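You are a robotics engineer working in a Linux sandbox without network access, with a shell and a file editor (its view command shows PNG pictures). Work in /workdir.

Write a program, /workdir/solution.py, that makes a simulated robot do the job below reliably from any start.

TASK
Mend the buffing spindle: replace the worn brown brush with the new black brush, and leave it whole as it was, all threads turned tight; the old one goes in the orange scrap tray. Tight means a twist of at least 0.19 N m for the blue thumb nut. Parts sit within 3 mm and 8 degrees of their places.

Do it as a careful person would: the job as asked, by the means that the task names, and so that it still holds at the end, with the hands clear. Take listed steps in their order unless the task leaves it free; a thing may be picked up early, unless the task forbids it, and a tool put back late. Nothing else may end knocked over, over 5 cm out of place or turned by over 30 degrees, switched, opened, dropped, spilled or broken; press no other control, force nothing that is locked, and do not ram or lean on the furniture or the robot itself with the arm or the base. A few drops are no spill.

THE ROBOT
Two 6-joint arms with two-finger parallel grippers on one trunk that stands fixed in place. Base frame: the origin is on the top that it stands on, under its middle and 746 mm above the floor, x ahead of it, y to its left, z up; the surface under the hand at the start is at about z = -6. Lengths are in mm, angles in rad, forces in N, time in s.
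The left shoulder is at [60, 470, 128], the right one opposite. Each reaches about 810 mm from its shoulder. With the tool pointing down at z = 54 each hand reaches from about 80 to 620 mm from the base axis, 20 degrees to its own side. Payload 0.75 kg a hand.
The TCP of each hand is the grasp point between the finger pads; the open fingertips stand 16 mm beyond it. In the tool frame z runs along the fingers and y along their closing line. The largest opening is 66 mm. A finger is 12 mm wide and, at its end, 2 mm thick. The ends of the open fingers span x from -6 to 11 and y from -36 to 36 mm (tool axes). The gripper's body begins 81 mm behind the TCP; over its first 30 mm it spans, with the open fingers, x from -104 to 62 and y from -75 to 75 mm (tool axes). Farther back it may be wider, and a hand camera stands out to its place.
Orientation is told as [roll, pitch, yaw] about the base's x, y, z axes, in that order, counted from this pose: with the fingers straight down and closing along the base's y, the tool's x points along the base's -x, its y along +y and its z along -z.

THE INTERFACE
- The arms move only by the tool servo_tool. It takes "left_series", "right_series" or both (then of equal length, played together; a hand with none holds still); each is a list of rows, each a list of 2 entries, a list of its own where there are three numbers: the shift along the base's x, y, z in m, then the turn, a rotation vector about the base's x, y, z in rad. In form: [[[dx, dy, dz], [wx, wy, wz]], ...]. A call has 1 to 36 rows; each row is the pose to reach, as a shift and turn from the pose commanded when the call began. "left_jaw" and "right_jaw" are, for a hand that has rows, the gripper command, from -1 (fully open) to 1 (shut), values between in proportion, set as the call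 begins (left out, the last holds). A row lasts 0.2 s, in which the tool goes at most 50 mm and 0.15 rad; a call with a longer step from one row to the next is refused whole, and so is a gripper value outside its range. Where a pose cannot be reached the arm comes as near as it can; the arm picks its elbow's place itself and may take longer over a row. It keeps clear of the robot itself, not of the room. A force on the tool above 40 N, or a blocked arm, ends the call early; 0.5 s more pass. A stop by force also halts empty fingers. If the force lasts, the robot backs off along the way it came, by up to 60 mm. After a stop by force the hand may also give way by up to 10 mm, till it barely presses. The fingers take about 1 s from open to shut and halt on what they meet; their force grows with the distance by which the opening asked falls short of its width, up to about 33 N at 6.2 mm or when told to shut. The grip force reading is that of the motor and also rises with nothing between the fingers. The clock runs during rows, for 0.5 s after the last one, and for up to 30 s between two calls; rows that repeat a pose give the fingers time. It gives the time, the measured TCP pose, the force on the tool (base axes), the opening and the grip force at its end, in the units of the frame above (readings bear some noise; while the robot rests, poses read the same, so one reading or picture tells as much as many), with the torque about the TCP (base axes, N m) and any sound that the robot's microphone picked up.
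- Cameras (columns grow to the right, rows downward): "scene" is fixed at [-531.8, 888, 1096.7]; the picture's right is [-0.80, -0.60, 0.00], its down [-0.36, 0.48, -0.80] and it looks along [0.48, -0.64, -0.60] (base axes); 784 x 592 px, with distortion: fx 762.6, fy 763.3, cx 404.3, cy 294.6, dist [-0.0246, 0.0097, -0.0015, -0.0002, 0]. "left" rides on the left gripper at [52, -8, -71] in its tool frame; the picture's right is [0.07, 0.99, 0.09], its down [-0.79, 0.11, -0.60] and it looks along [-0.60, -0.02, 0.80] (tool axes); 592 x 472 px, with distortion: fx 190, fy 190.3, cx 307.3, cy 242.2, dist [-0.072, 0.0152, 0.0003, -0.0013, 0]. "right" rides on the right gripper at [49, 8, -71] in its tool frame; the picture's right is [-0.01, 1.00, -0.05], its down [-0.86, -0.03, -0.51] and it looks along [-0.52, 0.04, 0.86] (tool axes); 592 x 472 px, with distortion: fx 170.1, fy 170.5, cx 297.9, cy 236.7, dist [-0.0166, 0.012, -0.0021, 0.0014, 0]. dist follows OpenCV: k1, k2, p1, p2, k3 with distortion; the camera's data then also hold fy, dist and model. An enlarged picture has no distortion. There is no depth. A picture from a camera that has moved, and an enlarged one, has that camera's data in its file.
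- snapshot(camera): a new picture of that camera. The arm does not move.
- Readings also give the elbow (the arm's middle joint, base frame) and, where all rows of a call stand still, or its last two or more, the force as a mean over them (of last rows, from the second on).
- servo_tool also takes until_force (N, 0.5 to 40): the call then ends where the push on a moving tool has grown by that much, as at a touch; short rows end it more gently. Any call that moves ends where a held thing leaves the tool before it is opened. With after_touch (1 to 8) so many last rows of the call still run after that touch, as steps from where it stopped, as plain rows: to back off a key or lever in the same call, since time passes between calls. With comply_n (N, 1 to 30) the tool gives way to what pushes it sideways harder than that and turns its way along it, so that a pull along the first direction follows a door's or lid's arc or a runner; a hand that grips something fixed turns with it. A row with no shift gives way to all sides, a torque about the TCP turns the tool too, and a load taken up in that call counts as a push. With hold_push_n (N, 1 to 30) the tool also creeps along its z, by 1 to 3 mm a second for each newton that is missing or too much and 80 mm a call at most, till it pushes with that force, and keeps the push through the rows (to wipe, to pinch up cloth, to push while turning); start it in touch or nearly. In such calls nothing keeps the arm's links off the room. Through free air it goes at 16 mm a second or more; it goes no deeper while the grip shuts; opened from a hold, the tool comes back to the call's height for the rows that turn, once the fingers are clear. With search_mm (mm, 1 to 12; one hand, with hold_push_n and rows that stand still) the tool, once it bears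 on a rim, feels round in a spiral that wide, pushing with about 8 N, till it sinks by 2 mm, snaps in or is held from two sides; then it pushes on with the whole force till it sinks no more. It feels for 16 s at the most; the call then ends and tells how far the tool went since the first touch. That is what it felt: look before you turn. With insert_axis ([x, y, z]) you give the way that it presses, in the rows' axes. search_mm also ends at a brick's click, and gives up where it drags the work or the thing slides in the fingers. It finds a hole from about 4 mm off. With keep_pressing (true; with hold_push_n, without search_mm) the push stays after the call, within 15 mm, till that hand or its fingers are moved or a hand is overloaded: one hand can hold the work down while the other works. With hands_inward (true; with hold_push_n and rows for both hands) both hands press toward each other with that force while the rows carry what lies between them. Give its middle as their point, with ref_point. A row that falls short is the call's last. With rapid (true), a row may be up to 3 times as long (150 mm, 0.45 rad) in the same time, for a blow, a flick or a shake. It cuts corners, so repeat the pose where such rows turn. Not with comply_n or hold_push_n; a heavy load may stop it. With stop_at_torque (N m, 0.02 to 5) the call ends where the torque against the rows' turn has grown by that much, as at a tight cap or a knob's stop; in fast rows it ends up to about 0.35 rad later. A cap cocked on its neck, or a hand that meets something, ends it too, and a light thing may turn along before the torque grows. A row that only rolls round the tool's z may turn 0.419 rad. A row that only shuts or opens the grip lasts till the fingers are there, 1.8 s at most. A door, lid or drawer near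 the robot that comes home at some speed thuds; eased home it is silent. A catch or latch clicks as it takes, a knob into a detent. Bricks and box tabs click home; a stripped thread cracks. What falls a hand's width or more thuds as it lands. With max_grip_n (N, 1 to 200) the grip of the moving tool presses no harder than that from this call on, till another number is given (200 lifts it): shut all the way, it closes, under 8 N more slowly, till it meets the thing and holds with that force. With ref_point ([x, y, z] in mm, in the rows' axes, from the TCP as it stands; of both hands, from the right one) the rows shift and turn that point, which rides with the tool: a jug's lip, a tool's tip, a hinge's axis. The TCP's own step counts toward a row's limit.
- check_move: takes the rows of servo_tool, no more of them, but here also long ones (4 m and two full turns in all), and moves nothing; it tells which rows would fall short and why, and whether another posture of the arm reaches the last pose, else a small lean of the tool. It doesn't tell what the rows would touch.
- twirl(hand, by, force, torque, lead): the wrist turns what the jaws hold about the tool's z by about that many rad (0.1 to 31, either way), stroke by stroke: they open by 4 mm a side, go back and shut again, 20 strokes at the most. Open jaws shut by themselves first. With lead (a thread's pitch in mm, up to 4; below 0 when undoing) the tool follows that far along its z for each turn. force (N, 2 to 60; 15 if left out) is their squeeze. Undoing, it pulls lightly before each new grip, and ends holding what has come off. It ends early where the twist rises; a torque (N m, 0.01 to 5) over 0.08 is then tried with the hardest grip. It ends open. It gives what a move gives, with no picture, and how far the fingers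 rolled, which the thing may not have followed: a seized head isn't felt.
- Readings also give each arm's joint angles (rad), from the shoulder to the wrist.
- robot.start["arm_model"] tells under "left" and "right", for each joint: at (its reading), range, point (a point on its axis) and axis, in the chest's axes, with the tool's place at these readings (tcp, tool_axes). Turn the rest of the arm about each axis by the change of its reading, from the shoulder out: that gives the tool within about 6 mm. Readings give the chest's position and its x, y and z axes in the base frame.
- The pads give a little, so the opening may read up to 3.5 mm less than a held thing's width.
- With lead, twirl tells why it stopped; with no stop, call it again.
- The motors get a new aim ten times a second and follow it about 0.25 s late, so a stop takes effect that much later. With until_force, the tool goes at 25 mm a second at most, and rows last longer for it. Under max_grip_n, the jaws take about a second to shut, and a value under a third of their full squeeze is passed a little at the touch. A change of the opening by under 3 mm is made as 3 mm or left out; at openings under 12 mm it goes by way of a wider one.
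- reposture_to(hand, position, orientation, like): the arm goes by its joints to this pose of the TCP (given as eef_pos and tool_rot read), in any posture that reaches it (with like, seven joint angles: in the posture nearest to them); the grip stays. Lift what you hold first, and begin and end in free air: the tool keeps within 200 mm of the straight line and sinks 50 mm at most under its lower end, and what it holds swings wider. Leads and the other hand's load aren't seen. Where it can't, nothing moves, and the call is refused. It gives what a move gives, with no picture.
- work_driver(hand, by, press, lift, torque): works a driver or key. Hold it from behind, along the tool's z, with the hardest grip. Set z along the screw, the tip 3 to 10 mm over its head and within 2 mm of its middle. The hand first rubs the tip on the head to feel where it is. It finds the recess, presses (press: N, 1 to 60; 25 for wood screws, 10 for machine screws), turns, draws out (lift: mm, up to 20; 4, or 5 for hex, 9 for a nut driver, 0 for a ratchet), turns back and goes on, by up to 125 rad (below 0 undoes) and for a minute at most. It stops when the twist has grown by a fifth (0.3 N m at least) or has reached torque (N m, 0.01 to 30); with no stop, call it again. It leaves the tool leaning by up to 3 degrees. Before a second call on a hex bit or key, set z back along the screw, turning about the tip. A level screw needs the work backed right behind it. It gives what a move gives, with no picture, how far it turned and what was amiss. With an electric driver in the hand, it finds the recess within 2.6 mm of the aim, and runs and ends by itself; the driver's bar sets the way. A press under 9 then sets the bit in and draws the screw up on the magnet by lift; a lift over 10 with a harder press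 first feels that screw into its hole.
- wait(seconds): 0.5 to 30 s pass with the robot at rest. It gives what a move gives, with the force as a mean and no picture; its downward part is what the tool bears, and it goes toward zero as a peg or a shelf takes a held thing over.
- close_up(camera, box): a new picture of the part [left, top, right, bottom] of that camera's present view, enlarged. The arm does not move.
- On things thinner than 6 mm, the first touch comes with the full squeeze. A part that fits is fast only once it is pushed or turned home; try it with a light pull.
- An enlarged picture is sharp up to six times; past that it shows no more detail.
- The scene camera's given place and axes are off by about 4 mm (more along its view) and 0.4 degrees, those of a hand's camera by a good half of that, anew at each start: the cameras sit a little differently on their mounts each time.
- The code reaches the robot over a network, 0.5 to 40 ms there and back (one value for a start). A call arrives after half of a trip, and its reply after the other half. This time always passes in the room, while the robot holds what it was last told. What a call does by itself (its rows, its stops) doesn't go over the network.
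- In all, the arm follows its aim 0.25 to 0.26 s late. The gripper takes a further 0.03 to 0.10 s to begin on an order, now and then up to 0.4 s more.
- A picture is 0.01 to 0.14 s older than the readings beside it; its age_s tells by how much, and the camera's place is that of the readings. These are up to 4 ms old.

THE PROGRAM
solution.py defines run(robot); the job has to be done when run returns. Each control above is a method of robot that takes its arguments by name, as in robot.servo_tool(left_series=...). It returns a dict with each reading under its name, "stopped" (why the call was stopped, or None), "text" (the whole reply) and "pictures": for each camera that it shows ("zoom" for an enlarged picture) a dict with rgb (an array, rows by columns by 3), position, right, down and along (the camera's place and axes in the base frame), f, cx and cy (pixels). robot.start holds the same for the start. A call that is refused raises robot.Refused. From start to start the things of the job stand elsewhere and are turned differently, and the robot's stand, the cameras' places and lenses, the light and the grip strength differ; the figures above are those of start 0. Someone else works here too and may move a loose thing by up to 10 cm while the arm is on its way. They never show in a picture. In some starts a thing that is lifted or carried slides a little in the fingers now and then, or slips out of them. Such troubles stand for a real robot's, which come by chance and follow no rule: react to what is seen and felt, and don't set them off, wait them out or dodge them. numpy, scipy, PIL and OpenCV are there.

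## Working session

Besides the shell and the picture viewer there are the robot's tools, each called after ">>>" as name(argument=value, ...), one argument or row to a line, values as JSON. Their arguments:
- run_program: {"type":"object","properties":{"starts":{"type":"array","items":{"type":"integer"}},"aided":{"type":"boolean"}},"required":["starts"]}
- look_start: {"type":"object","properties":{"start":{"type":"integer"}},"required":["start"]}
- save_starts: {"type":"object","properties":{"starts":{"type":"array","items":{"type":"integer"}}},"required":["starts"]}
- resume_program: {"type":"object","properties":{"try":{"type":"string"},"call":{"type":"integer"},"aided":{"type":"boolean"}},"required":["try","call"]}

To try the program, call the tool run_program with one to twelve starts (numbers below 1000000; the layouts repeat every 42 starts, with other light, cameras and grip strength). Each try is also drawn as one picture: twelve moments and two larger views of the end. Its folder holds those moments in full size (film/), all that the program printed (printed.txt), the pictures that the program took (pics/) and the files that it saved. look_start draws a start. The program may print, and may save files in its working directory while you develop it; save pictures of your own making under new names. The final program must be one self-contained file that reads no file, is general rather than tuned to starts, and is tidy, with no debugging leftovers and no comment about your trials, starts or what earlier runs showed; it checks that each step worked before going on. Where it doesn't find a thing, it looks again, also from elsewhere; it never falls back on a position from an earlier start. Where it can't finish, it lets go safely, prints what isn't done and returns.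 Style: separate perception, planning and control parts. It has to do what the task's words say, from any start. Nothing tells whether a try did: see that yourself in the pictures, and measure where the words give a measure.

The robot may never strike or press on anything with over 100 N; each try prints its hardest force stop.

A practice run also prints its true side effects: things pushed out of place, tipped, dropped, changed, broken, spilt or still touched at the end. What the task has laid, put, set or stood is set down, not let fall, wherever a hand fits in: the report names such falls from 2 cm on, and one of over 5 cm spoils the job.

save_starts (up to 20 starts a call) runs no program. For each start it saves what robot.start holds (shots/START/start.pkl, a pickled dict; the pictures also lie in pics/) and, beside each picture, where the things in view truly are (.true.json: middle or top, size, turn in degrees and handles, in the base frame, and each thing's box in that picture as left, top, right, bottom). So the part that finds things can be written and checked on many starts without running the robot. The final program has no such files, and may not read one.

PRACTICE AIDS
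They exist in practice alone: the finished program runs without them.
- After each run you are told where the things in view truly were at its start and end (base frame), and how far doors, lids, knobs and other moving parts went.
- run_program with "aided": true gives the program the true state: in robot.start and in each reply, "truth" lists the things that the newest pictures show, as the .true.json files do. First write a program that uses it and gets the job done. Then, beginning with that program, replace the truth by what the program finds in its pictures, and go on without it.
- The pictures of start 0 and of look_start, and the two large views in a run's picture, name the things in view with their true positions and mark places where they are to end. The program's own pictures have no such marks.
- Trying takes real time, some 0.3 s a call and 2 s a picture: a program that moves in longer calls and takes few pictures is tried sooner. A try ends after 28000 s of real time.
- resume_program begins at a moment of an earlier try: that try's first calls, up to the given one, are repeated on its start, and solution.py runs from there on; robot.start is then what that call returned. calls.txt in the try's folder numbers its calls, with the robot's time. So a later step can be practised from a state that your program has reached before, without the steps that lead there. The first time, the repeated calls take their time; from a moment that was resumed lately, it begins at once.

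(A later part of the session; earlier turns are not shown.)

```bash
cd /workdir; cat src/a_geometry.py src/b_views.py src/c_rims.py
```

```text
"""Mend the buffing spindle: swap the worn brush for the new one and tighten the thumb nut.

Lengths are in mm and angles in rad. Poses are 4x4 matrices in the base frame.
The file has five parts: geometry, perception, planning, control and the job itself.
"""
from contextlib import suppress
from dataclasses import dataclass
from functools import lru_cache

import cv2
import numpy as np
from scipy import ndimage
from scipy.optimize import least_squares
from scipy.sparse import coo_matrix
from scipy.sparse.csgraph import connected_components
from scipy.spatial.transform import Rotation

# ======================================================================================
# Geometry
# ======================================================================================

UP = np.array([0.0, 0.0, 1.0])
TOOL_DOWN = np.diag([-1.0, 1.0, -1.0])
JOINTS = [0, 1, 3, 4, 5, 6]  # the readings' third angle belongs to no joint
ROLL = np.eye(6)[5]
FINGERTIP = 16.0  # beyond the TCP
FULL_OPENING = 66.0
norm = np.linalg.norm


def turn(vector):
    return cv2.Rodrigues(np.asarray(vector, float))[0]


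def turn_vector(rotation):
    return Rotation.from_matrix(rotation).as_rotvec()


def swing(source, target):
    """The shortest rotation that takes one unit vector to another."""
    axis = np.cross(source, target)
    return turn(axis * np.arctan2(norm(axis), source @ target) / max(norm(axis), 1e-9))


def frame(position, rotation=np.eye(3)):
    left, _, right = np.linalg.svd(rotation)
    pose = np.eye(4)
    pose[:3, :3], pose[:3, 3] = left @ right, position
    return pose


def shifted(pose, shift):
    return frame(pose[:3, 3] + shift, pose[:3, :3])


def relative(pose, other):
    return np.linalg.solve(pose, other)


def apply(pose, points):
    return np.asarray(points) @ pose[:3, :3].T + pose[:3, 3]


def level_distance(points, other):
    return norm((points - other)[..., :2], axis=-1)


def tilt(pose):
    """The angle between a pose's z axis and the vertical."""
    return np.arcsin(min(1.0, norm(pose[:2, 2])))


def camera_pose(picture):
    return frame(picture["position"], np.array([picture[key] for key in ("right", "down", "along")]).T)


class Chain:
    """One arm's kinematics, with the errors of its encoders and of its camera's mount."""

    def __init__(self, start, hand):
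        model, chest = start["arm_model"][hand], np.array(start["chest position"])
        self.rest = np.array(model["at"])[JOINTS]
        self.limits = np.array(model["range"])[JOINTS]
        self.points = np.array(model["point"])[JOINTS] + chest
        self.axes = np.array(model["axis"])[JOINTS]
        self.axes /= norm(self.axes, axis=1, keepdims=True)
        self.shoulder = self.points[1]
        self.rest_tool = frame(model["tcp"] + chest, np.array(model["tool_axes"]).T)
        self.read_mount = relative(self.rest_tool, camera_pose(start["pictures"][hand]))
        self.mount = self.read_mount
        self.offsets = np.zeros(6)  # true angles less read angles

    def solve(self, angles):
        """The tool's pose, and each joint's axis and a point on it."""
        rotation, origin, axes, points = np.eye(3), np.zeros(3), [], []
        for axis, point, angle in zip(self.axes, self.points, angles - self.rest):
            axes.append(rotation @ axis)
            points.append(rotation @ point + origin)
            rotation = rotation @ turn(axis * angle)
            origin = points[-1] - rotation @ point
        return frame(origin, rotation) @ self.rest_tool, np.array(axes), np.array(points)

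    def forward(self, angles):
        return self.solve(angles)[0]

    def inverse(self, pose, seed):
        """The angles near the seed that bring the tool to a pose, or as near as it comes."""
        angles, lever = np.array(seed, float), 200.0
        for _ in range(40):
            tool, axes, points = self.solve(angles)
            error = np.r_[pose[:3, 3] - tool[:3, 3], lever * turn_vector(pose[:3, :3] @ tool[:3, :3].T)]
            if norm(error) < 0.005:
                break
            jacobian = np.c_[np.cross(axes, tool[:3, 3] - points), lever * axes].T
            step = np.linalg.solve(jacobian.T @ jacobian + 25 * np.eye(6), jacobian.T @ error)
            angles += step * min(1.0, 0.5 / norm(step))
            angles[2] = max(angles[2], self.limits[2, 0])
        return angles


# ======================================================================================
# Perception
# ======================================================================================


class View:
    """A hand camera's picture. Its pose follows from the arm's angles and present calibration."""

    def __init__(self, picture, chain, seed):
        self.rgb, self.chain = np.ascontiguousarray(picture["rgb"], np.uint8), chain
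        self.matrix = np.array([[picture["f"], 0, picture["cx"] - 0.5],
                                [0, picture.get("fy", picture["f"]), picture["cy"] - 0.5], [0, 0, 1]])
        self.distortion = np.array(picture.get("dist", np.zeros(5)), float)
        self.angles = chain.inverse(camera_pose(picture) @ np.linalg.inv(chain.read_mount), seed)

    @property
    def tool(self):
        return self.chain.forward(self.angles + self.chain.offsets)

    @property
    def camera(self):
        return self.tool @ self.chain.mount

    def normalised(self, pixels):
        pixels = np.asarray(pixels, float).reshape(-1, 1, 2)
        return cv2.undistortPoints(pixels, self.matrix, self.distortion).reshape(-1, 2)

    def rays(self, pixels):
        """The camera's place and the directions through the pixels."""
        camera, flat = self.camera, self.normalised(pixels)
        directions = np.c_[flat, np.ones(len(flat))] @ camera[:3, :3].T
        return camera[:3, 3], directions / norm(directions, axis=1, keepdims=True)

    def on_level(self, pixels, height):
        origin, directions = self.rays(pixels)
        return origin + directions * ((height - origin[2]) / np.minimum(directions[:, 2:], -1e-3))

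    def project(self, points):
        """The pixels of points; far outside the picture for those that the lens can't see."""
        local = apply(np.linalg.inv(self.camera), points)
        x, y = np.moveaxis(np.clip(local[..., :2] / np.maximum(local[..., 2:], 1.0), -9, 9), -1, 0)
        k1, k2, p1, p2, k3 = self.distortion
        r2 = x * x + y * y
        radial = np.where(r2 < 6, 1 + r2 * (k1 + r2 * (k2 + r2 * k3)), 3.0)
        bent = np.stack([x * radial + 2 * p1 * x * y + p2 * (r2 + 2 * x * x),
                         y * radial + 2 * p2 * x * y + p1 * (r2 + 2 * y * y)], -1)
        return bent * np.diag(self.matrix)[:2] + self.matrix[:2, 2]

    def inside(self, pixels, margin=2):
        return np.all((pixels >= margin) & (pixels < np.array(self.rgb.shape[1::-1]) - 1 - margin), -1)


def meeting_point(origins, directions):
    """The point nearest to a bundle of rays."""
    across = np.eye(3) - directions[:, :, None] * directions[:, None, :]
    return np.linalg.lstsq(across.sum(0), np.einsum("nij,nj->i", across, origins), rcond=None)[0]


def match_pair(first, second):
    """Index pairs of the features of two pictures that agree with one rigid motion."""
    (flat_a, words_a), (flat_b, words_b) = first, second
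    likeness = words_a @ words_b.T
    b, a = likeness.argmax(1), np.arange(len(words_a))
    second_best, best = np.sqrt(np.maximum(0, 2 - 2 * np.sort(likeness, 1)[:, -2:])).T
    moved = norm(flat_a - flat_b[b], axis=1) > 0.015  # the fingers ride with the camera
    keep = (likeness.argmax(0)[b] == a) & (best < 0.72 * second_best) & moved
    a, b = a[keep], b[keep]
    if len(a) >= 15:
        agree = cv2.findEssentialMat(flat_a[a], flat_b[b], np.eye(3), cv2.RANSAC, 0.999, 0.005)[1]
        if agree is not None and np.count_nonzero(agree) >= 12:
            return np.c_[a, b][agree.ravel() > 0]
    return np.zeros((0, 2), int)


def track_features(views):
    """Points seen in three or more views: their rough places, and each sighting's view, point and image."""
    sift, features = cv2.SIFT_create(1200, contrastThreshold=0.02, enable_precise_upscale=True), []
    for view in views:
        keys, words = sift.detectAndCompute(cv2.cvtColor(view.rgb, cv2.COLOR_RGB2GRAY), None)
        features.append((view.normalised([key.pt for key in keys]), np.sqrt(words / words.sum(1, keepdims=True))))
    counts = [len(flat) for flat, _ in features]
    firsts = np.cumsum([0] + counts)
    links = np.vstack([match_pair(features[i], features[j]) + firsts[[i, j]]
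                       for i in range(len(views)) for j in range(i)])
    labels = connected_components(coo_matrix((np.ones(len(links)), links.T), (firsts[-1],) * 2), False)[1]
    owner, flat = np.repeat(np.arange(len(views)), counts), np.vstack([flat for flat, _ in features])
    cameras, places, sightings = np.array([view.camera for view in views]), [], []
    for label in np.flatnonzero(np.bincount(labels) >= 3):
        track = np.flatnonzero(labels == label)
        track = track[np.bincount(owner[track])[owner[track]] == 1]
        seen_from = cameras[owner[track]]
        if len(track) < 3 or np.ptp(seen_from[:, :3, 3], axis=0).max() < 50:
            continue
        rays = np.einsum("nij,nj->ni", seen_from[:, :3, :3], np.c_[flat[track], np.ones(len(track))])
        place = meeting_point(seen_from[:, :3, 3], rays / norm(rays, axis=1, keepdims=True))
        if np.sum((place - seen_from[:, :3, 3]) * seen_from[:, :3, 2], 1).min() > 60:
            sightings += [(index, len(places)) for index in track]
            places.append(place)
    index, point = np.array(sightings, int).reshape(-1, 2).T
    return np.array(places), owner[index], point, flat[index]


def calibrate(chains, views):
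    """Fit encoder offsets and camera mounts so that all views agree (a bundle adjustment).

    Gives, for each chain, how uncertain the tilt of its tool remains.
    """
    places, seen_in, point, flat = track_features(views)
    if len(places) < 20:
        return np.ones(len(chains))
    spread = np.array(([0.02, 0.02, 0.02, 0.05, 0.05, 0.05] + [3.0] * 3 + [0.005] * 3) * len(chains)
                      + [0.001] * 6 * len(views))  # offsets and mount of each arm, then each view's encoder noise
    columns = np.array([np.r_[12 * chains.index(view.chain) + np.arange(12), 12 * len(chains) + 6 * i + np.arange(6)]
                        for i, view in enumerate(views)])
    errors, pixel = np.zeros(len(spread)), 1 / 200
    for step in range(24):
        cameras, motions = [], []
        for view, (offsets, mount, noise) in zip(views, errors[columns].reshape(-1, 3, 6)):
            view.chain.offsets = offsets
            view.chain.mount = view.chain.read_mount @ frame(mount[:3], turn(mount[3:]))
            tool, axes, points = view.chain.solve(view.angles + offsets + noise)
            cameras.append(tool @ view.chain.mount)
            by_joints = np.c_[np.cross(axes, cameras[-1][:3, 3] - points), axes].T
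            motions.append(np.c_[by_joints, np.kron(np.eye(2), cameras[-1][:3, :3]), by_joints])
        cameras, motions = np.array(cameras)[seen_in], np.array(motions)[seen_in]
        towards = places[point] - cameras[:, :3, 3]
        local = np.einsum("nji,nj->ni", cameras[:, :3, :3], towards)
        depth = np.maximum(local[:, 2:], 20)
        misses = (local[:, :2] / depth - flat) / pixel
        weight = 6 / (1 + np.sum(misses ** 2, 1) / max(0.5, 20 * 0.7 ** step) ** 2)[:, None, None]
        lens = np.concatenate([np.tile(np.eye(2), (len(flat), 1, 1)), -(local[:, :2] / depth)[:, :, None]], 2)
        by_place = lens @ cameras[:, :3, :3].transpose(0, 2, 1) / (depth[:, :, None] * pixel)
        by_error = np.concatenate([-by_place, np.cross(by_place, towards[:, None])], 2) @ motions
        error_rows, place_rows = (weight * by_error).transpose(0, 2, 1), (weight * by_place).transpose(0, 2, 1)

        # The normal equations, with the points eliminated.
        hessian, gradient = np.diag(spread ** -2.0), errors / spread ** 2
        mixed, place_gradient = np.zeros((len(places), len(errors), 3)), np.zeros((len(places), 3, 1))
        place_hessian = np.tile(np.eye(3) * 1e-4, (len(places), 1, 1))
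        for i, column in enumerate(columns):
            own = seen_in == i
            hessian[np.ix_(column, column)] += (error_rows[own] @ by_error[own]).sum(0)
            gradient[column] += np.einsum("nij,nj->i", error_rows[own], misses[own])
            mixed[np.ix_(point[own], column)] += error_rows[own] @ by_place[own]
            place_hessian[point[own]] += place_rows[own] @ by_place[own]
            place_gradient[point[own]] += place_rows[own] @ misses[own, :, None]
        place_inverse = np.linalg.inv(place_hessian)
        reduced = mixed @ place_inverse
        covariance = np.linalg.inv(hessian - np.tensordot(reduced, mixed, ((0, 2), (0, 2))))
        change = covariance @ ((reduced @ place_gradient).sum(0)[:, 0] - gradient)
        errors += change
        places -= np.clip((place_inverse @ (place_gradient + (change @ mixed)[:, :, None]))[:, :, 0], -100, 100)
    calibrate.dbg=(errors,covariance,np.bincount(seen_in[norm(misses,axis=1)<1],minlength=len(views)))
    return norm(np.sqrt(np.diag(covariance))[:12 * len(chains)].reshape(-1, 12)[:, 3:5], axis=1)


@dataclass(frozen=True)
class Shape:
    """A turned part at nominal size. Its pose is that of the middle of its top face, with z up."""

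    steps: tuple  # radius, and depths of top and bottom, of each cylinder
    rims: tuple  # radius, depth and half the bevel of each circular edge to look for


NUT = Shape(((16.6, 0, 11), (10, 11, 16)), ((16.55, 0, 0), (4.0, 0, 0), (16.55, 11, 0)))
HUB = Shape(((21.45, 0, 43),), ((21.45, 0.35, 0.35), (7.22, 0, 0), (21.8, 13, 0)))
FLANGE = Shape(((13.9, 0, 9.5), (20.6, 9.5, 13)), ((13.9, 0.35, 0.35), (6.08, 0, 0), (20.6, 9.85, 0.35)))
SPACER = Shape(((14.7, 0, 13.5), (22, 13.5, 18), (5, -73, 0)), ((14.7, 0.3, 0.3), (22.05, 13.7, 0.25)))


def sample(image, pixels):
    pixels = pixels.astype(np.float32)
    return cv2.remap(image, pixels[..., 0], pixels[..., 1], cv2.INTER_LINEAR)


def visible_rims(view, shape, size, pose):
    """Points on a part's edges that it doesn't hide itself, their outward directions and their bevels."""
    table = size * np.array([(radius * np.cos(angle), radius * np.sin(angle), -depth, bevel)
                             for radius, depth, bevel in shape.rims
                             for angle in np.linspace(0, 2 * np.pi, int(24 + 3 * radius), endpoint=False)])
    points, bevels = table[:, :3], table[:, 3]
    sight = relative(pose, view.camera)[:3, 3] - points
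    slope, seen = sight[:, :2] / np.maximum(sight[:, 2:], 1e-3), np.ones(len(points), bool)
    nearest = -np.sum(points[:, :2] * slope, 1) / (np.sum(slope ** 2, 1) + 1e-9)
    for radius, top, bottom in np.array(shape.steps) * size:
        rise = np.clip(nearest, np.maximum(-bottom - points[:, 2], 1.0), -top - points[:, 2])
        seen &= (rise < 0.9) | (norm(points[:, :2] + slope * rise[:, None], axis=1) > radius + 0.1)
    outward = points[seen] * [1, 1, 0]
    return points[seen], outward / norm(outward, axis=1, keepdims=True), bevels[seen]


def gradients(view, blur):
    smooth = cv2.GaussianBlur(np.sqrt(view.rgb.astype(np.float32) + 10), (0, 0), blur)
    return [cv2.Sobel(smooth, cv2.CV_32F, *order) * (blur / 8) for order in ((1, 0), (0, 1))]


def search_rims(view, shape, size, guess, reach):
    """Slide a part sideways from a guess to where its edges best run along those in the picture."""
    pixels_per_mm = view.matrix[0, 0] / relative(view.camera, guess)[2, 3]
    step = max(0.7, reach / 40)
    gx, gy = gradients(view, max(1.0, 0.3 * pixels_per_mm))
    field = np.dstack([(gx * gx - gy * gy).sum(2), 2 * (gx * gy).sum(2)]) / ((gx * gx + gy * gy).sum(2, keepdims=True) + 0.1)
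    field = cv2.GaussianBlur(field, (0, 0), max(0.5, 0.5 * step * pixels_per_mm))
    points, outward, _ = visible_rims(view, shape, size, guess)
    along = view.project(apply(guess, points + 0.1 * np.cross(UP, outward))) - view.project(apply(guess, points))
    doubled = 2 * np.arctan2(along[:, 0], -along[:, 1])
    shifts = np.mgrid[-reach:reach + step:step, -reach:reach + step:step, :1].reshape(3, -1).T
    found = sample(field, view.project(apply(guess, points + shifts[:, None])))
    scores = np.mean(found[..., 0] * np.cos(doubled) + found[..., 1] * np.sin(doubled), 1)
    return guess @ frame(shifts[scores.argmax()]), scores.max()


def fit_rims(view, shape, size, guess, reach=8.0, lean=0.01):
    """A part's pose from its edges in one view, and the share of the edges that were found.

    The part may lie within reach of the guess, and lean from it by about so many rad.
    """
    start, _ = search_rims(view, shape, size, guess, reach)
    pixels_per_mm = view.matrix[0, 0] / relative(view.camera, start)[2, 3]
    gx, gy = gradients(view, max(1.0, 0.2 * pixels_per_mm))
    posed = lambda change: start @ frame(change[:3], turn([*change[3:], 0]))
    change = np.zeros(5)
    for window in (2.5, 2.0, 1.5, 1.2, 0.9, 0.9):
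        pose, steps = posed(change), np.linspace(-1, 1, 41)
        points, outward, bevels = visible_rims(view, shape, size, pose)
        pixels = view.project(apply(pose, points[:, None] + window * steps[:, None] * outward[:, None]))
        across = pixels[:, -1] - pixels[:, 0]
        nx, ny = (across / (norm(across, axis=1, keepdims=True) + 1e-9)).T[:, :, None, None]
        ex, ey = sample(gx, pixels), sample(gy, pixels)
        strength = norm(ex * nx + ey * ny, axis=2) - 0.5 * norm(ey * nx - ex * ny, axis=2)
        strength[strength < ndimage.maximum_filter1d(strength, 3, axis=1, mode="constant", cval=np.inf)] = 0
        best = np.argmax(strength * np.exp(-steps ** 2), 1)
        edges = pixels[np.arange(len(points)), best]
        used = (strength.max(1) > 0.12) & view.inside(edges)
        if used.sum() < 20:
            return pose, 0.0
        origin, rays = view.rays(edges[used])
        sides = np.outer([-1, 1], bevels[used]) * (window < 2)  # either border of a bevel may show

        def misses(change):
            pose = posed(change)
            eye, sight = apply(np.linalg.inv(pose), origin), rays @ pose[:3, :3]
            hits = eye[:2] + sight[:, :2] * ((points[used, 2] - sides - eye[2]) / sight[:, 2])[..., None]
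            inner, outer = norm(hits, axis=2) - norm(points[used, :2], axis=1) - sides
            return np.where(np.abs(inner) < np.abs(outer), inner, outer)

        def cost(change):
            miss = misses(change) / (0.3 * window)
            return np.r_[np.sign(miss) * np.sqrt(np.log1p(miss ** 2)), 3 * change[3:] / lean, change[2] / 5]

        change = least_squares(cost, change, x_scale=[1, 1, 1, 0.05, 0.05], max_nfev=12).x
    fit_rims.dbg=(edges[used],misses(change),points[used])
    return posed(change), np.sum(np.abs(misses(change)) < 0.5) / len(points)


def fit_part(view, shape, size, guess, reach, upright):
    """Like fit_rims, also from other heights and, unless the part must be upright, from other leans."""
    starts = [shifted(guess, UP * rise) for rise in (0, -11, 11)]
    if not upright:
        starts += [guess @ frame(np.zeros(3), turn(turn(UP * angle) @ [0.26, 0, 0])) for angle in np.arange(6) * np.pi / 3]
    best = guess, 0.0
    for start in starts:
        if best[1] < 0.82:
            best = max(best, fit_rims(view, shape, size, start, reach, 0.05 if upright else 0.15), key=lambda fit: fit[1])
    return best


def ray_miss(origin, through, point):
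    """The shortest way from a line of sight to a point."""
    ray = (through - origin) / norm(through - origin)
    return point - origin - ray * (ray @ (point - origin))


def triangulate(views, poses):
    """Join a part's poses from several views.

    Gives its pose, its size against the one assumed, and the camera's shift on the tool that makes the rays meet.
    """
    origins, tops = np.array([view.camera[:3, 3] for view in views]), np.array(poses)[:, :3, 3]
    lengths = norm(tops - origins, axis=1)
    place, axis = meeting_point(origins, (tops - origins) / lengths[:, None]), np.sum(poses, 0)[:3, 2]
    miss = np.mean([ray_miss(origin, top, place) @ view.tool[:3, :3] for view, origin, top in zip(views, origins, tops)], 0)
    return frame(place, swing(UP, axis / norm(axis))), np.mean(norm(place - origins, axis=1) / lengths), miss
```

```bash
cd /workdir; cat src/d_colours.py src/e_planning.py src/f_control.py
```

```text
CELL = 2.5
GRID = np.moveaxis(np.mgrid[40:580:CELL, -500:500:CELL, :1], 0, -1)[:, :, 0]  # the bench, cell by cell
WORK_AREA = (GRID[..., 0] > 100) & (GRID[..., 0] < 475) & (np.abs(GRID[..., 1]) < 420)


@lru_cache(32)
def colours(view):
    """Masks of the colours that matter. The bench's own colour gives the white balance."""
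    pixels = view.project(GRID[WORK_AREA][::11])
    bench = sample(view.rgb, pixels[view.inside(pixels)][None])[0].astype(float)
    bench = np.median(bench[bench.sum(1) >= 0.6 * np.percentile(bench.sum(1), 85)], 0)
    logs = np.log((cv2.GaussianBlur(view.rgb, (0, 0), 0.8) + 8.0) / (bench + 8))
    red, blue, light = logs[..., 0] - logs[..., 1], logs[..., 2] - logs[..., 1], logs.max(2)
    return {"bench": (np.abs(red) < 0.07) & (np.abs(blue) < 0.08) & (light > -0.6) & (light < 0.3),
            "blue": (blue - red > 0.45) & (blue > 0.25),
            "red": (red > 0.33) & (blue > -0.3 * red),
            "orange": (red > 0.28) & (blue < -0.3 * red) & (light > -0.9),
            "tan": (red > 0.03) & (red < 0.32) & (blue < -0.08) & (light > -0.4),
            "brown": (red > 0.1) & (red < 0.33) & (blue < -0.01) & (light < -0.15),
            "black": (light < -0.85) & (red - blue < 0.2),
            "busy": ndimage.morphological_gradient(light, 5) > 0.15}


def from_above(views, colour, height):
    """For each cell at a height, the share of the views that show a colour there."""
    votes, voters = 0.0, 0.3
    for view in views:
        pixels = view.project(GRID + height * UP)
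        votes = votes + sample(colours(view)[colour].astype(np.float32), pixels)
        voters = voters + view.inside(pixels)
    return votes / voters


def ring_mean(image, inner, outer):
    half = int(outer / CELL)
    radius = CELL * norm(np.mgrid[-half:half + 1, -half:half + 1], axis=0)
    ring = (radius >= inner) & (radius <= outer)
    return cv2.filter2D(image, -1, ring / ring.sum(), borderType=cv2.BORDER_CONSTANT)


def spot_marks(views, marks, level, area, count=1):
    """The likeliest places of a thing that stands at a level, from its coloured rings (colour, height, radii)."""
    score = area.astype(float)
    for colour, height, inner, outer in marks:
        score *= np.maximum(0, ring_mean(from_above(views, colour, level + height), inner, outer)) ** (1 / len(marks))
    score, places = cv2.GaussianBlur(score, (0, 0), 1.5), []
    while len(places) < count and score.max() > 0.08:
        places.append(GRID[np.unravel_index(score.argmax(), score.shape)])
        spot_marks.dbg.append(round(score.max(),2))
        score[norm(GRID - places[-1], axis=2) < 40] = 0
    return [place + level * UP for place in places]
spot_marks.dbg=[]


def free_room(views, level):
    """For each cell, its distance from the nearest thing on the bench."""
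    bare = from_above(views, "bench", level) / (1.05 - from_above(views, "black", level))
    return CELL * ndimage.distance_transform_edt(cv2.GaussianBlur(bare, (0, 0), 1) > 0.45)


# ======================================================================================
# Planning
# ======================================================================================

# Poses of the left hand (x, y, z, heading, lean, spin) that show the bench and the leaflet from many sides.
SURVEY = [(310, 130, 270, 0.1, 0.0, 0.0), (200, 40, 260, 0.0, 0.0, 0.1), (290, 60, 230, -0.2, 0.5, 0.0),
          (290, 40, 270, -0.2, 0.7, 1.4), (300, 110, 280, -0.4, 0.7, -1.5), (190, 150, 220, -0.4, 0.5, -0.7),
          (190, 210, 310, -0.4, 0.0, 0.0), (200, 320, 220, -0.7, 0.3, 0.0), (300, 250, 300, -0.7, 0.7, 1.5),
          (310, 280, 230, -0.8, 0.6, -1.0), (320, 310, 280, -0.6, -0.1, 0.0)]
RESTING = (240, 370, 290, -0.5, 0.0, 0.0)
LEANS = np.arange(0, 0.61, 0.05)
SPINS = sorted(np.linspace(-2.4, 2.4, 13), key=abs)
BENT_ELBOW = 0.65  # a straighter arm holds its height badly


def side_pose(side, x, y, z, heading, lean, spin):
    """A pose given for the left hand, mirrored if it is for the right."""
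    rotation = Rotation.from_euler("ZYZ", [side * heading, -lean, side * spin]).as_matrix()
    return frame([x, side * y, z], rotation @ TOOL_DOWN)


def outward(chain, position):
    """The level direction from the shoulder to a position."""
    away = (position - chain.shoulder) * [1, 1, 0]
    return away / norm(away)


def facing(chain, position, lean=0.0, spin=0.0):
    """The tool down with its camera towards the shoulder, then leant outwards and rolled anticlockwise."""
    x, y, _ = outward(chain, position)
    return side_pose(1, *position, np.arctan2(y, x), lean, spin)


def reaches(chain, pose, elbow=BENT_ELBOW):
    """Whether the arm brings the TCP and the tool's axis to those of a pose."""
    unrolled = facing(chain, pose[:3, 3])[:3, :3]
    pose = frame(pose[:3, 3], swing(-UP, pose[:3, 2]) @ unrolled)
    angles = chain.inverse(pose, chain.rest * (1 - ROLL))
    room = (angles - chain.offsets)[:, None] - chain.limits
    return (norm(chain.forward(angles) - pose) < 0.1 and angles[2] > elbow
            and room[:, 0].min() > 0.05 and room[:, 1].max() < -0.05)


def least_lean(chain, position):
    """How far the tool has to lean outwards to reach a position."""
    return next((lean for lean in LEANS if reaches(chain, facing(chain, position, lean))), LEANS[-1])


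def shortfall(chain, position, elbow):
    """How much nearer a position has to be for the upright tool to reach it."""
    inward = -outward(chain, position)
    return next((way for way in range(0, 200, 2) if reaches(chain, facing(chain, position + way * inward), elbow)), 0)


def within_reach(chain, pose, pivot):
    """A pose, leant outwards about a point as far as is needed to reach it."""
    axis = np.cross(outward(chain, pivot), UP)
    poses = [frame(pivot, turn(axis * lean)) @ shifted(pose, -pivot) for lean in LEANS]
    return next((pose for pose in poses if reaches(chain, pose)), poses[-1])


def clears(pose, tip):
    """Whether the gripper's body stays off the spindle's shaft."""
    x, y, z = apply(np.linalg.inv(pose), tip).T
    return z > -60 or not (-130 < x < 95 and abs(y) < 100)


def plan_grip(chain, part_pose, bite, lean, tip, spins):
    """A tool pose that grips a part from above, with the fingertips so deep and leaning at least so far."""
    top = part_pose[:3, 3]
    for angle in LEANS[LEANS >= lean]:
        for spin in spins:
            rotation = part_pose[:3, :3] @ turn(UP * spin) @ facing(chain, top, angle)[:3, :3]
            fingertips = top - part_pose[:3, 2] * (bite - 6 * np.sin(angle))
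            pose = frame(fingertips, rotation) @ frame([-0.5 * bite * np.sin(angle), 0, -FINGERTIP])
            if clears(pose, tip) and reaches(chain, shifted(pose, 25 * UP)):
                return pose
    return None


def rank_spins(chain, room, top, width):
    """Rolls of the hand over a part on the bench: the least first, of those that leave the fingers room."""
    def cost(spin):
        fingers = top + np.outer([-1, 1], facing(chain, top, 0.0, spin)[:3, 1]) * (width / 2 + 9)
        cells = np.clip(np.rint((fingers - GRID[0, 0])[:, :2] / CELL).astype(int), 0, np.array(room.shape) - 1)
        return abs(spin) - min(room[tuple(cells.T)].min(), 18)

    return sorted(SPINS, key=cost)


def plan_release(chain, held, top):
    """The tool pose that stands a held part upright with its top at a position."""
    rotation = facing(chain, top)[:3, :3]
    rotation = swing(rotation @ held[:3, 2], UP) @ rotation
    return frame(top - rotation @ held[:3, 3], rotation)


def plan_peek(chain, position, height):
    """A pose from which the camera sees a position past what the hand holds."""
    rotation = facing(chain, position, 0.0, -1.3)[:3, :3]
    tcp = np.r_[position[:2], height] - rotation @ [25, 125, 0]
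    return within_reach(chain, frame(tcp, rotation), tcp)


def plan_overlook(chain, position, bearing=0.0):
    """A high pose from which the camera sees a place on the bench between the open fingers."""
    rotation = facing(chain, position, 0.0, bearing)[:3, :3]
    tcp = np.r_[position[:2], 260] + 85 * rotation[:, 0]
    tcp[0] = np.clip(tcp[0], 170, 380)
    return within_reach(chain, frame(tcp, rotation), tcp)


def plan_hover(chain, top, tip):
    """A pose over a part from which the hand can roll freely and see it closely."""
    gap = level_distance(top, tip)
    height = max(top[2] + 48, tip[2] + 30 if gap < 115 else tip[2] - 55 if gap < 160 else -np.inf)
    return within_reach(chain, facing(chain, np.r_[top[:2], height]), top)


def plan_spot(room, chains, radius, tip, things):
    """A free place on the bench that the arms reach, clear of the spindle and of things (position, radius)."""
    clearance = np.min([room] + [level_distance(GRID, place) - extent for place, extent in things], 0) - radius
    from_spindle = level_distance(GRID, tip)
    score = np.minimum(clearance, 45) + 3 * np.minimum(clearance - 12, 0) - 0.02 * from_spindle
    score += 0.7 * np.minimum(from_spindle - 165, 0) + 0.7 * np.minimum(norm(GRID, axis=2) - 185, 0)
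    for chain in chains:
        reach = level_distance(GRID, chain.shoulder)
        score += 0.5 * np.minimum(560 - reach, 0) + 3 * np.minimum(610 - reach, 0) + np.minimum(reach - 270, 0)
    score[~WORK_AREA | (GRID[..., 0] > 390)] = -np.inf
    return GRID[np.unravel_index(score.argmax(), score.shape)]


# ======================================================================================
# Control
# ======================================================================================


class Trouble(Exception):
    """A step didn't work."""


class Arm:
    """Moves one arm in calibrated coordinates and keeps track of what it has been told."""

    FRICTION = np.array([0.0, 0.010, 0.0, 0.0, 0.0, 0.0])  # the shoulder trails its aim by this much
    SHIVER = 0.06 * np.array([1, 0, -1, 0])  # small rolls of the wrist free the other joints
    HARD_PULL, HARD_PUSH = 14.0, 20.0  # N, more than the joints' friction shows

    def __init__(self, robot, hand):
        self.robot, self.hand, self.chain = robot, hand, Chain(robot.start, hand)
        self.side = np.sign(self.chain.shoulder[1])
        self.lens = View(robot.start["pictures"][hand], self.chain, self.chain.rest)
        self.read(robot.start)
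        self.forget_aim()

    def call(self, name, **arguments):
        try:
            return getattr(self.robot, name)(**arguments)
        except self.robot.Refused as refusal:
            raise Trouble(f"{name} was refused: {refusal}") from None

    def read(self, reply):
        get = lambda name: np.array(reply[f"{self.hand}_{name}"])
        pose = frame(get("eef_pos"), Rotation.from_euler("xyz", get("tool_rot")).as_matrix() @ TOOL_DOWN)
        self.reading = self.chain.inverse(pose, get("joint angles")[JOINTS])
        self.width, self.lift_force, self.twist = float(get("width")), get("wrist_force")[2], get("moment")[2]

    @property
    def angles(self):
        return self.reading + self.chain.offsets

    @property
    def tool(self):
        return self.chain.forward(self.angles)

    @property
    def tcp(self):
        return self.tool[:3, 3]

    @property
    def spin(self):
        return self.side * self.aim[5]

    def forget_aim(self):
        self.aim, self.trail, self.aim_known = self.reading.copy(), np.zeros(6), False

    def regain_aim(self):
        """At first and after a stop, the robot's aim is known only roughly. This sets it anew, in free air."""
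        if not self.aim_known:
            pose = self.chain.forward(self.aim)
            orientation = Rotation.from_matrix(pose[:3, :3] @ TOOL_DOWN).as_euler("xyz")
            with suppress(Trouble):
                self.read(self.call("reposture_to", hand=self.hand, position=pose[:3, 3].tolist(),
                                    orientation=orientation.tolist(), like=np.insert(self.aim, 2, 0).tolist()))
                self.aim_known = True

    def play(self, aims, **options):
        """Send joint aims as rows."""
        for first in range(0, len(aims), 36):
            batch, origin = aims[first:first + 36], self.chain.forward(self.aim)
            rows = [[((pose - origin)[:3, 3] / 1000).tolist(), turn_vector(pose[:3, :3] @ origin[:3, :3].T).tolist()]
                    for pose in map(self.chain.forward, batch)]
            reply = self.call("servo_tool", **{f"{self.hand}_series": rows}, **options)
            self.read(reply)
            self.aim = np.array(batch[-1])
            if reply["stopped"] or "commanded pose" in reply["text"] or "out of reach" in reply["text"]:
                self.forget_aim()
            if reply["stopped"]:
                raise Trouble(reply["stopped"])

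    def line(self, goal, step):
        """Joint angles along the straight way to a pose."""
        start = self.tool
        shift, rotation = (goal - start)[:3, 3], turn_vector(goal[:3, :3] @ start[:3, :3].T)
        path, count = [self.angles], int(max(norm(shift) / step, norm(rotation) / 0.08)) + 1
        for share in np.arange(1, count + 1) / count:
            pose = frame(start[:3, 3] + share * shift, turn(share * rotation) @ start[:3, :3])
            path.append(self.chain.inverse(pose, path[-1]))
        return path[1:]

    def move(self, goal, step=25.0, linger=2, shiver=False):
        """Go straight to a pose, with the aims leading by what the joints now trail."""
        path = self.line(goal, step)
        offset, last, aims = self.aim - self.trail - self.angles, self.angles, []
        for row, angles in enumerate(path + path[-1:] * linger, -len(path) - linger):
            self.trail = np.clip(self.trail + (angles - last) * self.FRICTION / 0.003, -self.FRICTION, self.FRICTION)
            aims.append(angles + self.trail + offset + shiver * ROLL * self.SHIVER[row % 4])
            last = angles
        self.play(aims)
        self.trail = np.clip(self.aim - offset - self.angles, -self.FRICTION, self.FRICTION)

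    def rise_to(self, height, over=None, step=25.0):
        """Go to a height over the present pose or another, leaning if the reach needs it."""
        pose = self.tool if over is None else over
        high = shifted(pose, UP * (height - pose[2, 3]))
        self.move(within_reach(self.chain, high, high[:3, 3]), step, linger=0)

    def travel(self, goal, height):
        """Go to a pose, by way of a safe height if it is far."""
        if level_distance(goal[:3, 3], self.tcp) > 25:
            for pose in (self.tool, goal):
                if pose[2, 3] < height - 4:
                    self.rise_to(height, pose)
        self.move(goal)

    def is_at(self, goal, tolerance):
        miss = self.tool - goal
        return norm(miss[:3, 3] * [1, 1, 0.3]) < tolerance and norm(miss[:3, 2]) < 0.012 * tolerance

    def settle(self, goal, tolerance):
        """Go to a pose in free air and correct until the readings agree with it."""
        for _ in range(6):
            self.move(goal, 12, linger=7, shiver=True)
            if self.is_at(goal, tolerance):
                return

    def slide(self, shift, step=2.5):
        """Move slowly from where the tool is."""
        self.move(shifted(self.tool, shift), step, linger=4, shiver=True)

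    def change_for(self, shift):
        """The change of the joint angles that shifts the tool."""
        return self.chain.inverse(shifted(self.tool, shift), self.angles) - self.angles

    def nudge(self, shift):
        """Shift the aim alone, to press or to ease off."""
        self.play([self.aim + self.change_for(shift)])

    def feel(self, goal, free_way=(0, 0)):
        """Creep to a position straight above or below, faster between two heights, or until something resists.

        Gives how far short of the position the tool stayed.
        """
        way = np.sign(goal[2] - self.tcp[2])
        stalls, friction = 0, 4.0
        for _ in range(60):
            miss, height = goal - self.tcp, self.tcp[2]
            if way * miss[2] < 0.5:
                break
            free = not stalls and free_way[0] < height < free_way[1]
            asked = np.clip(free * abs(free_way[int(way > 0)] - height), 2.5, 7)
            if stalls:
                self.play(self.aim + self.change_for(way * asked * UP) + np.outer(self.SHIVER, ROLL))
            else:
                self.slide(np.r_[np.clip(0.6 * miss[:2], -1, 1), way * asked])
            stalls = 0 if way * (self.tcp[2] - height) > 0.4 * asked else stalls + 1 + (asked > 5)
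            resistance, short = -way * self.lift_force, way * (goal[2] - self.tcp[2])
            if resistance > (friction + 4 if stalls > 1 else self.HARD_PULL if way > 0 else self.HARD_PUSH):
                self.nudge(-way * (resistance - friction) / 3 * UP)
                return short
            if not stalls:
                friction = np.clip(resistance, 2.5, 6)
        return way * (goal[2] - self.tcp[2])

    def roll(self, spin):
        """Turn the last joint alone, to so far anticlockwise from its middle."""
        change = self.side * spin - self.aim[5]
        self.play(self.aim + np.outer(np.linspace(0, change, int(abs(change) / 0.4) + 2)[1:], ROLL))

    def set_jaws(self, width):
        self.play([self.aim] * 2, **{f"{self.hand}_jaw": float(np.clip(1 - 2 * width / FULL_OPENING, -1, 1))})

    def look(self):
        return View(self.call("snapshot", camera=self.hand)["pictures"][self.hand], self.chain, self.reading)

    def look_at(self, point, radius):
        """An enlarged picture of what lies within a radius of a point."""
        self.lens.angles = self.reading
        size = np.array(self.lens.rgb.shape[1::-1])
        pixels = self.lens.project(point + radius * np.vstack([np.eye(3), -np.eye(3)]) @ self.lens.camera[:3, :3].T)
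        extent = size * np.clip(np.max(np.ptp(pixels, axis=0) / size), 1 / 6, 0.99)
        corner = np.clip((pixels.min(0) + pixels.max(0) - extent) / 2, 0, size - 1 - extent)
        reply = self.call("close_up", camera=self.hand, box=np.r_[corner, corner + extent].astype(int).tolist())
        return View(reply["pictures"]["zoom"], self.chain, self.reading)
```

```bash
cd /workdir; sed -n 1,290p src/g_job.py
```

```text
# ======================================================================================
# The job
# ======================================================================================

ROUGH_LEVEL = -5.0  # of the bench, until it is measured
SPINDLE_HEIGHT = 142.0
BASE_MARKS = (("red", 10, 46, 60),)
TRAY_MARKS = (("orange", 22, 0, 88),)
TRAY_FLOOR = 4.0
GOOD_FIT, FAIR_FIT = 0.7, 0.6  # the share of a part's edges that must be found
OVER_NUT = 3.0 * UP  # the TCP's place while it turns the nut
STROKE = 2.8  # the wrist's roll to either side
STROKE_LEAD = 1.25 * STROKE / np.pi  # how far a stroke takes the nut along its thread
TIGHT = 0.33  # N m, with a margin over the 0.19 that is asked for
ATTEMPTS = 5


@dataclass(eq=False)
class Part:
    """A part of the spindle, with its nominal sizes and what is known of its place."""

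    name: str
    shape: Shape
    depth: float  # of its top under the shaft's tip, when it is mounted
    height: float = 0.0
    radius: float = 0.0
    width: float = 0.0  # where it is gripped
    bite: float = 0.0  # how far the fingertips go under its top
    marks: tuple = ()
    size: float = 1.0  # against the nominal one, as the working hand's camera sees it
    pose: np.ndarray = None
    seen_by: Arm = None

    @property
    def top(self):
        return self.pose[:3, 3]


class Job:
    """The repair, step by step. Each step looks before it acts, checks what it did and can be tried again."""

    def __init__(self, robot):
        self.arms = [Arm(robot, "left"), Arm(robot, "right")]
        self.arm = self.arms[1]  # the one at work; the other rests
        self.nut = Part("thumb nut", NUT, 0, 16, 17, 33, 12.5, (("blue", 13, 0, 17),))
        self.flange = Part("flange", FLANGE, 17, 13, 21, 28, 9, (("busy", 8, 0, 21), ("bench", 0, 32, 42)))
        self.worn = Part("worn brush", HUB, 30, 43, 48, 43, 11.5, (("brown", 33, 8, 46),))
        self.new = Part("new brush", HUB, 30, 43, 48, 43, 11.5, (("tan", 46, 8, 20), ("black", 34, 26, 44)))
        self.spacer = Part("spacer", SPACER, 73)
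        self.parts = [self.nut, self.flange, self.worn, self.new, self.spacer]
        self.size, self.tray, self.room = 1.0, None, None
        self.tip = (ROUGH_LEVEL + SPINDLE_HEIGHT) * UP  # of the shaft
        self.thread = 0.0  # how far the nut rises before it comes free
        self.load, self.held = None, None  # the part in the hand, and its pose in the tool's frame

    def run(self):
        steps = [("finding the things", self.survey),
                 ("measuring the spindle", self.gauge_spindle),
                 ("taking off the nut", self.remove_nut),
                 ("taking off the flange", self.remove_flange),
                 ("putting the worn brush in the tray", self.scrap),
                 ("mounting the new brush", lambda: self.mount(self.new, self.spacer)),
                 ("mounting the flange", lambda: self.mount(self.flange, self.new)),
                 ("mounting the nut", lambda: self.mount(self.nut, self.flange)),
                 ("running the nut down", self.run_down_nut),
                 ("tightening the nut", self.tighten)]
        while steps and self.persist(*steps[0]):
            steps.pop(0)
        self.persist("clearing the hand", self.withdraw)
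        print("Not done: " + "; ".join(name for name, _ in steps) if steps else "The spindle is mended.")

    def persist(self, name, step):
        for _ in range(ATTEMPTS):
            try:
                step()
                return True
            except Trouble as trouble:
                print(f"Trouble in {name}: {trouble}")
                for _ in range(3):
                    with suppress(Trouble):
                        self.recover()
                        break
        return False

    # ---- What is known ----

    @property
    def level(self):
        """The height of the bench."""
        return self.tip[2] - SPINDLE_HEIGHT * self.size

    @property
    def safe_height(self):
        """The height at which the hand and its load pass over the spindle."""
        return self.tip[2] + max(45, self.held[2, 3] + self.load.height + 20 if self.load else 0)

    def on_spindle(self, part):
        return level_distance(part.top, self.tip) < 15

    def seated(self, part, raised=0.0):
        return (self.on_spindle(part) and tilt(part.pose) < 0.12
                and part.top[2] - (self.tip[2] - part.depth * self.size) < raised + 2.8)

    def nearest_arm(self, position):
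        return min(self.arms, key=lambda arm: level_distance(position, arm.chain.shoulder))

    def lean_over_spindle(self, arm, part):
        return least_lean(arm.chain, self.tip + UP * (part.height + 32))

    def shift_spindle(self, place):
        shift = (place - self.tip) * [1, 1, 0]
        for part in self.parts:
            if self.on_spindle(part):
                part.pose, part.seen_by = shifted(part.pose, shift), None
        self.tip = self.tip + shift

    # ---- Moving the arms ----

    def use(self, arm):
        if arm is not self.arm:
            self.rest()
            self.arm = arm

    def go(self, pose):
        self.arm.regain_aim()
        self.arm.travel(pose, self.safe_height)

    def rest(self):
        self.go(side_pose(self.arm.side, *RESTING))

    def clear_off(self):
        """Rise into free air and bring the wrist back to its middle."""
        if self.arm.tcp[2] < self.safe_height:
            self.arm.rise_to(self.safe_height + 8, step=10)
        self.arm.roll(0)
        self.arm.regain_aim()

    def recover(self):
        """After trouble, get the hand into free air and set down what it holds."""
        arm = self.arm
        for part in self.parts:
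            part.seen_by = None
        if self.load and arm.width < 0.6 * self.load.width:
            self.let_go_of(frame(np.r_[arm.tcp[:2], self.level + self.load.height]))
        if not self.load:
            arm.set_jaws(FULL_OPENING)
        if self.load and level_distance(arm.tcp, self.tip) < 25:
            self.draw_off()
        self.clear_off()
        if self.load:
            self.park([arm])

    def withdraw(self):
        if self.load:
            self.park([self.arm])
        self.rest()

    # ---- Looking ----

    def survey(self):
        """Calibrate the arms on pictures of the bench, and find the things in them."""
        views = []
        for arm in self.arms:
            self.use(arm)
            arm.regain_aim()
            for station in SURVEY:
                arm.move(side_pose(arm.side, *station), 35, linger=3)
                views.append(arm.look())
        if calibrate([arm.chain for arm in self.arms], views).max() > 0.01:
            raise Trouble("the pictures don't show enough to calibrate the arms")
        places = [spot_marks(views, marks, self.level, WORK_AREA) for marks in
                  (BASE_MARKS + (("blue", SPINDLE_HEIGHT - 4, 0, 16),), self.new.marks, TRAY_MARKS)]
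        if not all(places):
            raise Trouble("the spindle, the new brush or the tray isn't to be seen")
        (base,), (brush,), (self.tray,) = places
        self.tip, self.new.pose = base + SPINDLE_HEIGHT * UP, frame(brush + self.new.height * UP)
        for part in (self.nut, self.flange, self.worn, self.spacer):
            part.pose = frame(self.tip - part.depth * UP)
        self.room = free_room(views, self.level)

    def sight(self, part, guess, reach, enough=GOOD_FIT):
        """Look closely for a part near a guess. Gives the view, and the part's pose if it is there."""
        view = self.arm.look_at(guess[:3, 3], 26 + reach)
        mounted = part is not self.load and level_distance(guess[:3, 3], self.tip) < 15
        pose, share = fit_part(view, part.shape, part.size, frame(guess[:3, 3]) if mounted else guess, reach, mounted)
        return view, pose if share >= enough else None

    def confirm(self, part, tolerance):
        """Check that a part is still where it was seen."""
        view, pose = self.sight(part, part.pose, 7, FAIR_FIT)
        if pose is None or norm(ray_miss(view.camera[:3, 3], pose[:3, 3], part.top)) > tolerance:
            part.seen_by = None
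            raise Trouble(f"the {part.name} isn't where it was")

    def measure(self, part, guess):
        """Hover over a guess and, if the part is there, fix its pose from two sides."""
        arm, sightings = self.arm, []
        self.go(plan_hover(arm.chain, guess[:3, 3], self.tip))
        for spin in (1.5, -1.5):
            if guess is not None:
                arm.roll(spin)
                sightings.append(self.sight(part, guess, 6 if sightings else 16))
                guess = sightings[-1][1]
        arm.roll(0)
        if guess is None:
            return False
        pose, scale, miss = triangulate(*zip(*sightings))
        if norm(miss) > 2.5 or abs(part.size * scale / self.size - 1) > 0.09:
            return False
        arm.chain.mount = shifted(arm.chain.mount, 0.7 * miss)
        part.size *= scale
        if level_distance(pose[:3, 3], self.tip) < 25:
            self.shift_spindle(pose[:3, 3])
        part.pose, part.seen_by = pose, arm
        return True

    def overlook(self, position, bearing=0.0):
        self.go(plan_overlook(self.arm.chain, position, bearing))
        if self.arm.width < FULL_OPENING - 3:
            self.arm.set_jaws(FULL_OPENING)

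    def guesses(self, part):
        """Poses at which a part may be, the likeliest first. Later ones come from looking around."""
        was_mounted, last, views = self.on_spindle(part), part.top.copy(), []
        rise = np.clip(last[2] - self.tip[2], 0, 12) if part is self.nut else -part.depth * self.size
        yield frame(self.tip + rise * UP) if was_mounted else part.pose
        for bearing, reach in ((0.0, 130), (1.1, 200), (-1.1, 400)):
            self.overlook(last, bearing)
            views.append(self.arm.look())
            area = (level_distance(GRID, last) < reach) & (GRID[..., 0] > 60) & (GRID[..., 0] < 530)
            if was_mounted:
                for base in spot_marks(views, BASE_MARKS, self.level, area & (level_distance(GRID, last) < 130)):
                    self.shift_spindle(base)
                    yield frame(self.tip + rise * UP)
            for place in spot_marks(views, part.marks, self.level, area, 3) if part.marks else ():
                self.overlook(place)
                _, pose = self.sight(part, frame(place + part.height * UP), 14, FAIR_FIT)
                if pose is not None:
                    yield pose

    def locate(self, part):
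        if not any(self.measure(part, guess) for guess in self.guesses(part)):
            raise Trouble(f"the {part.name} isn't to be seen")

    def locate_tray(self):
        for bearing in (0.0, 0.0, 0.9, -0.9):
            self.overlook(self.tray, bearing)
            for place in spot_marks([self.arm.look()], TRAY_MARKS, self.level, level_distance(GRID, self.tray) < 150):
                moved, self.tray = level_distance(place, self.tray), place
                if moved < 20:
                    return
        raise Trouble("the tray isn't to be seen")

    # ---- Handling parts ----

    def grasp(self, part, lean):
        """Shut the fingers on a part that has just been located."""
        arm = self.arm
        roomy = self.on_spindle(part) or part.shape is HUB
        grip = plan_grip(arm.chain, part.pose if tilt(part.pose) > 0.07 else frame(part.top), part.bite * self.size,
                         lean, self.tip, SPINS if roomy else rank_spins(arm.chain, self.room, part.top, part.width))
        if grip is None:
            raise Trouble(f"the {part.name} lies where it can't be gripped")
        arm.set_jaws(part.width * self.size + (8 if part is self.flange else 14))  # within the flange's rim
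        arm.settle(shifted(grip, part.pose[:3, 2] * (part.bite + 7)), 1.0)
        self.confirm(part, 2.5)
        arm.move(grip, 2.5, linger=4, shiver=True)
        if norm(arm.tcp - grip[:3, 3]) > 1.5:
            arm.move(grip, 2.5, linger=7, shiver=True)
        if norm(arm.tcp - grip[:3, 3]) > 3.5:
            raise Trouble(f"the fingers didn't get round the {part.name}")
        self.squeeze(part)
        self.load, self.held = part, relative(arm.tool, part.pose)

    def squeeze(self, part):
        self.arm.set_jaws(0)
        if not -7 < self.arm.width - part.width * self.size < 3:
            raise Trouble(f"the fingers missed the {part.name}")

    def take(self, part, lean=0.0):
        """Pick a part up and lift it clear. The other arm first brings it near if it is out of reach."""
        arm = self.arm
        needed = self.lean_over_spindle(arm, part) if self.on_spindle(part) else least_lean(arm.chain, part.top)
        if needed > 0.31 and self.nearest_arm(part.top) is not arm:
            self.use(self.nearest_arm(part.top))
            self.take(part)
            self.park(self.arms)
            self.use(arm)
```

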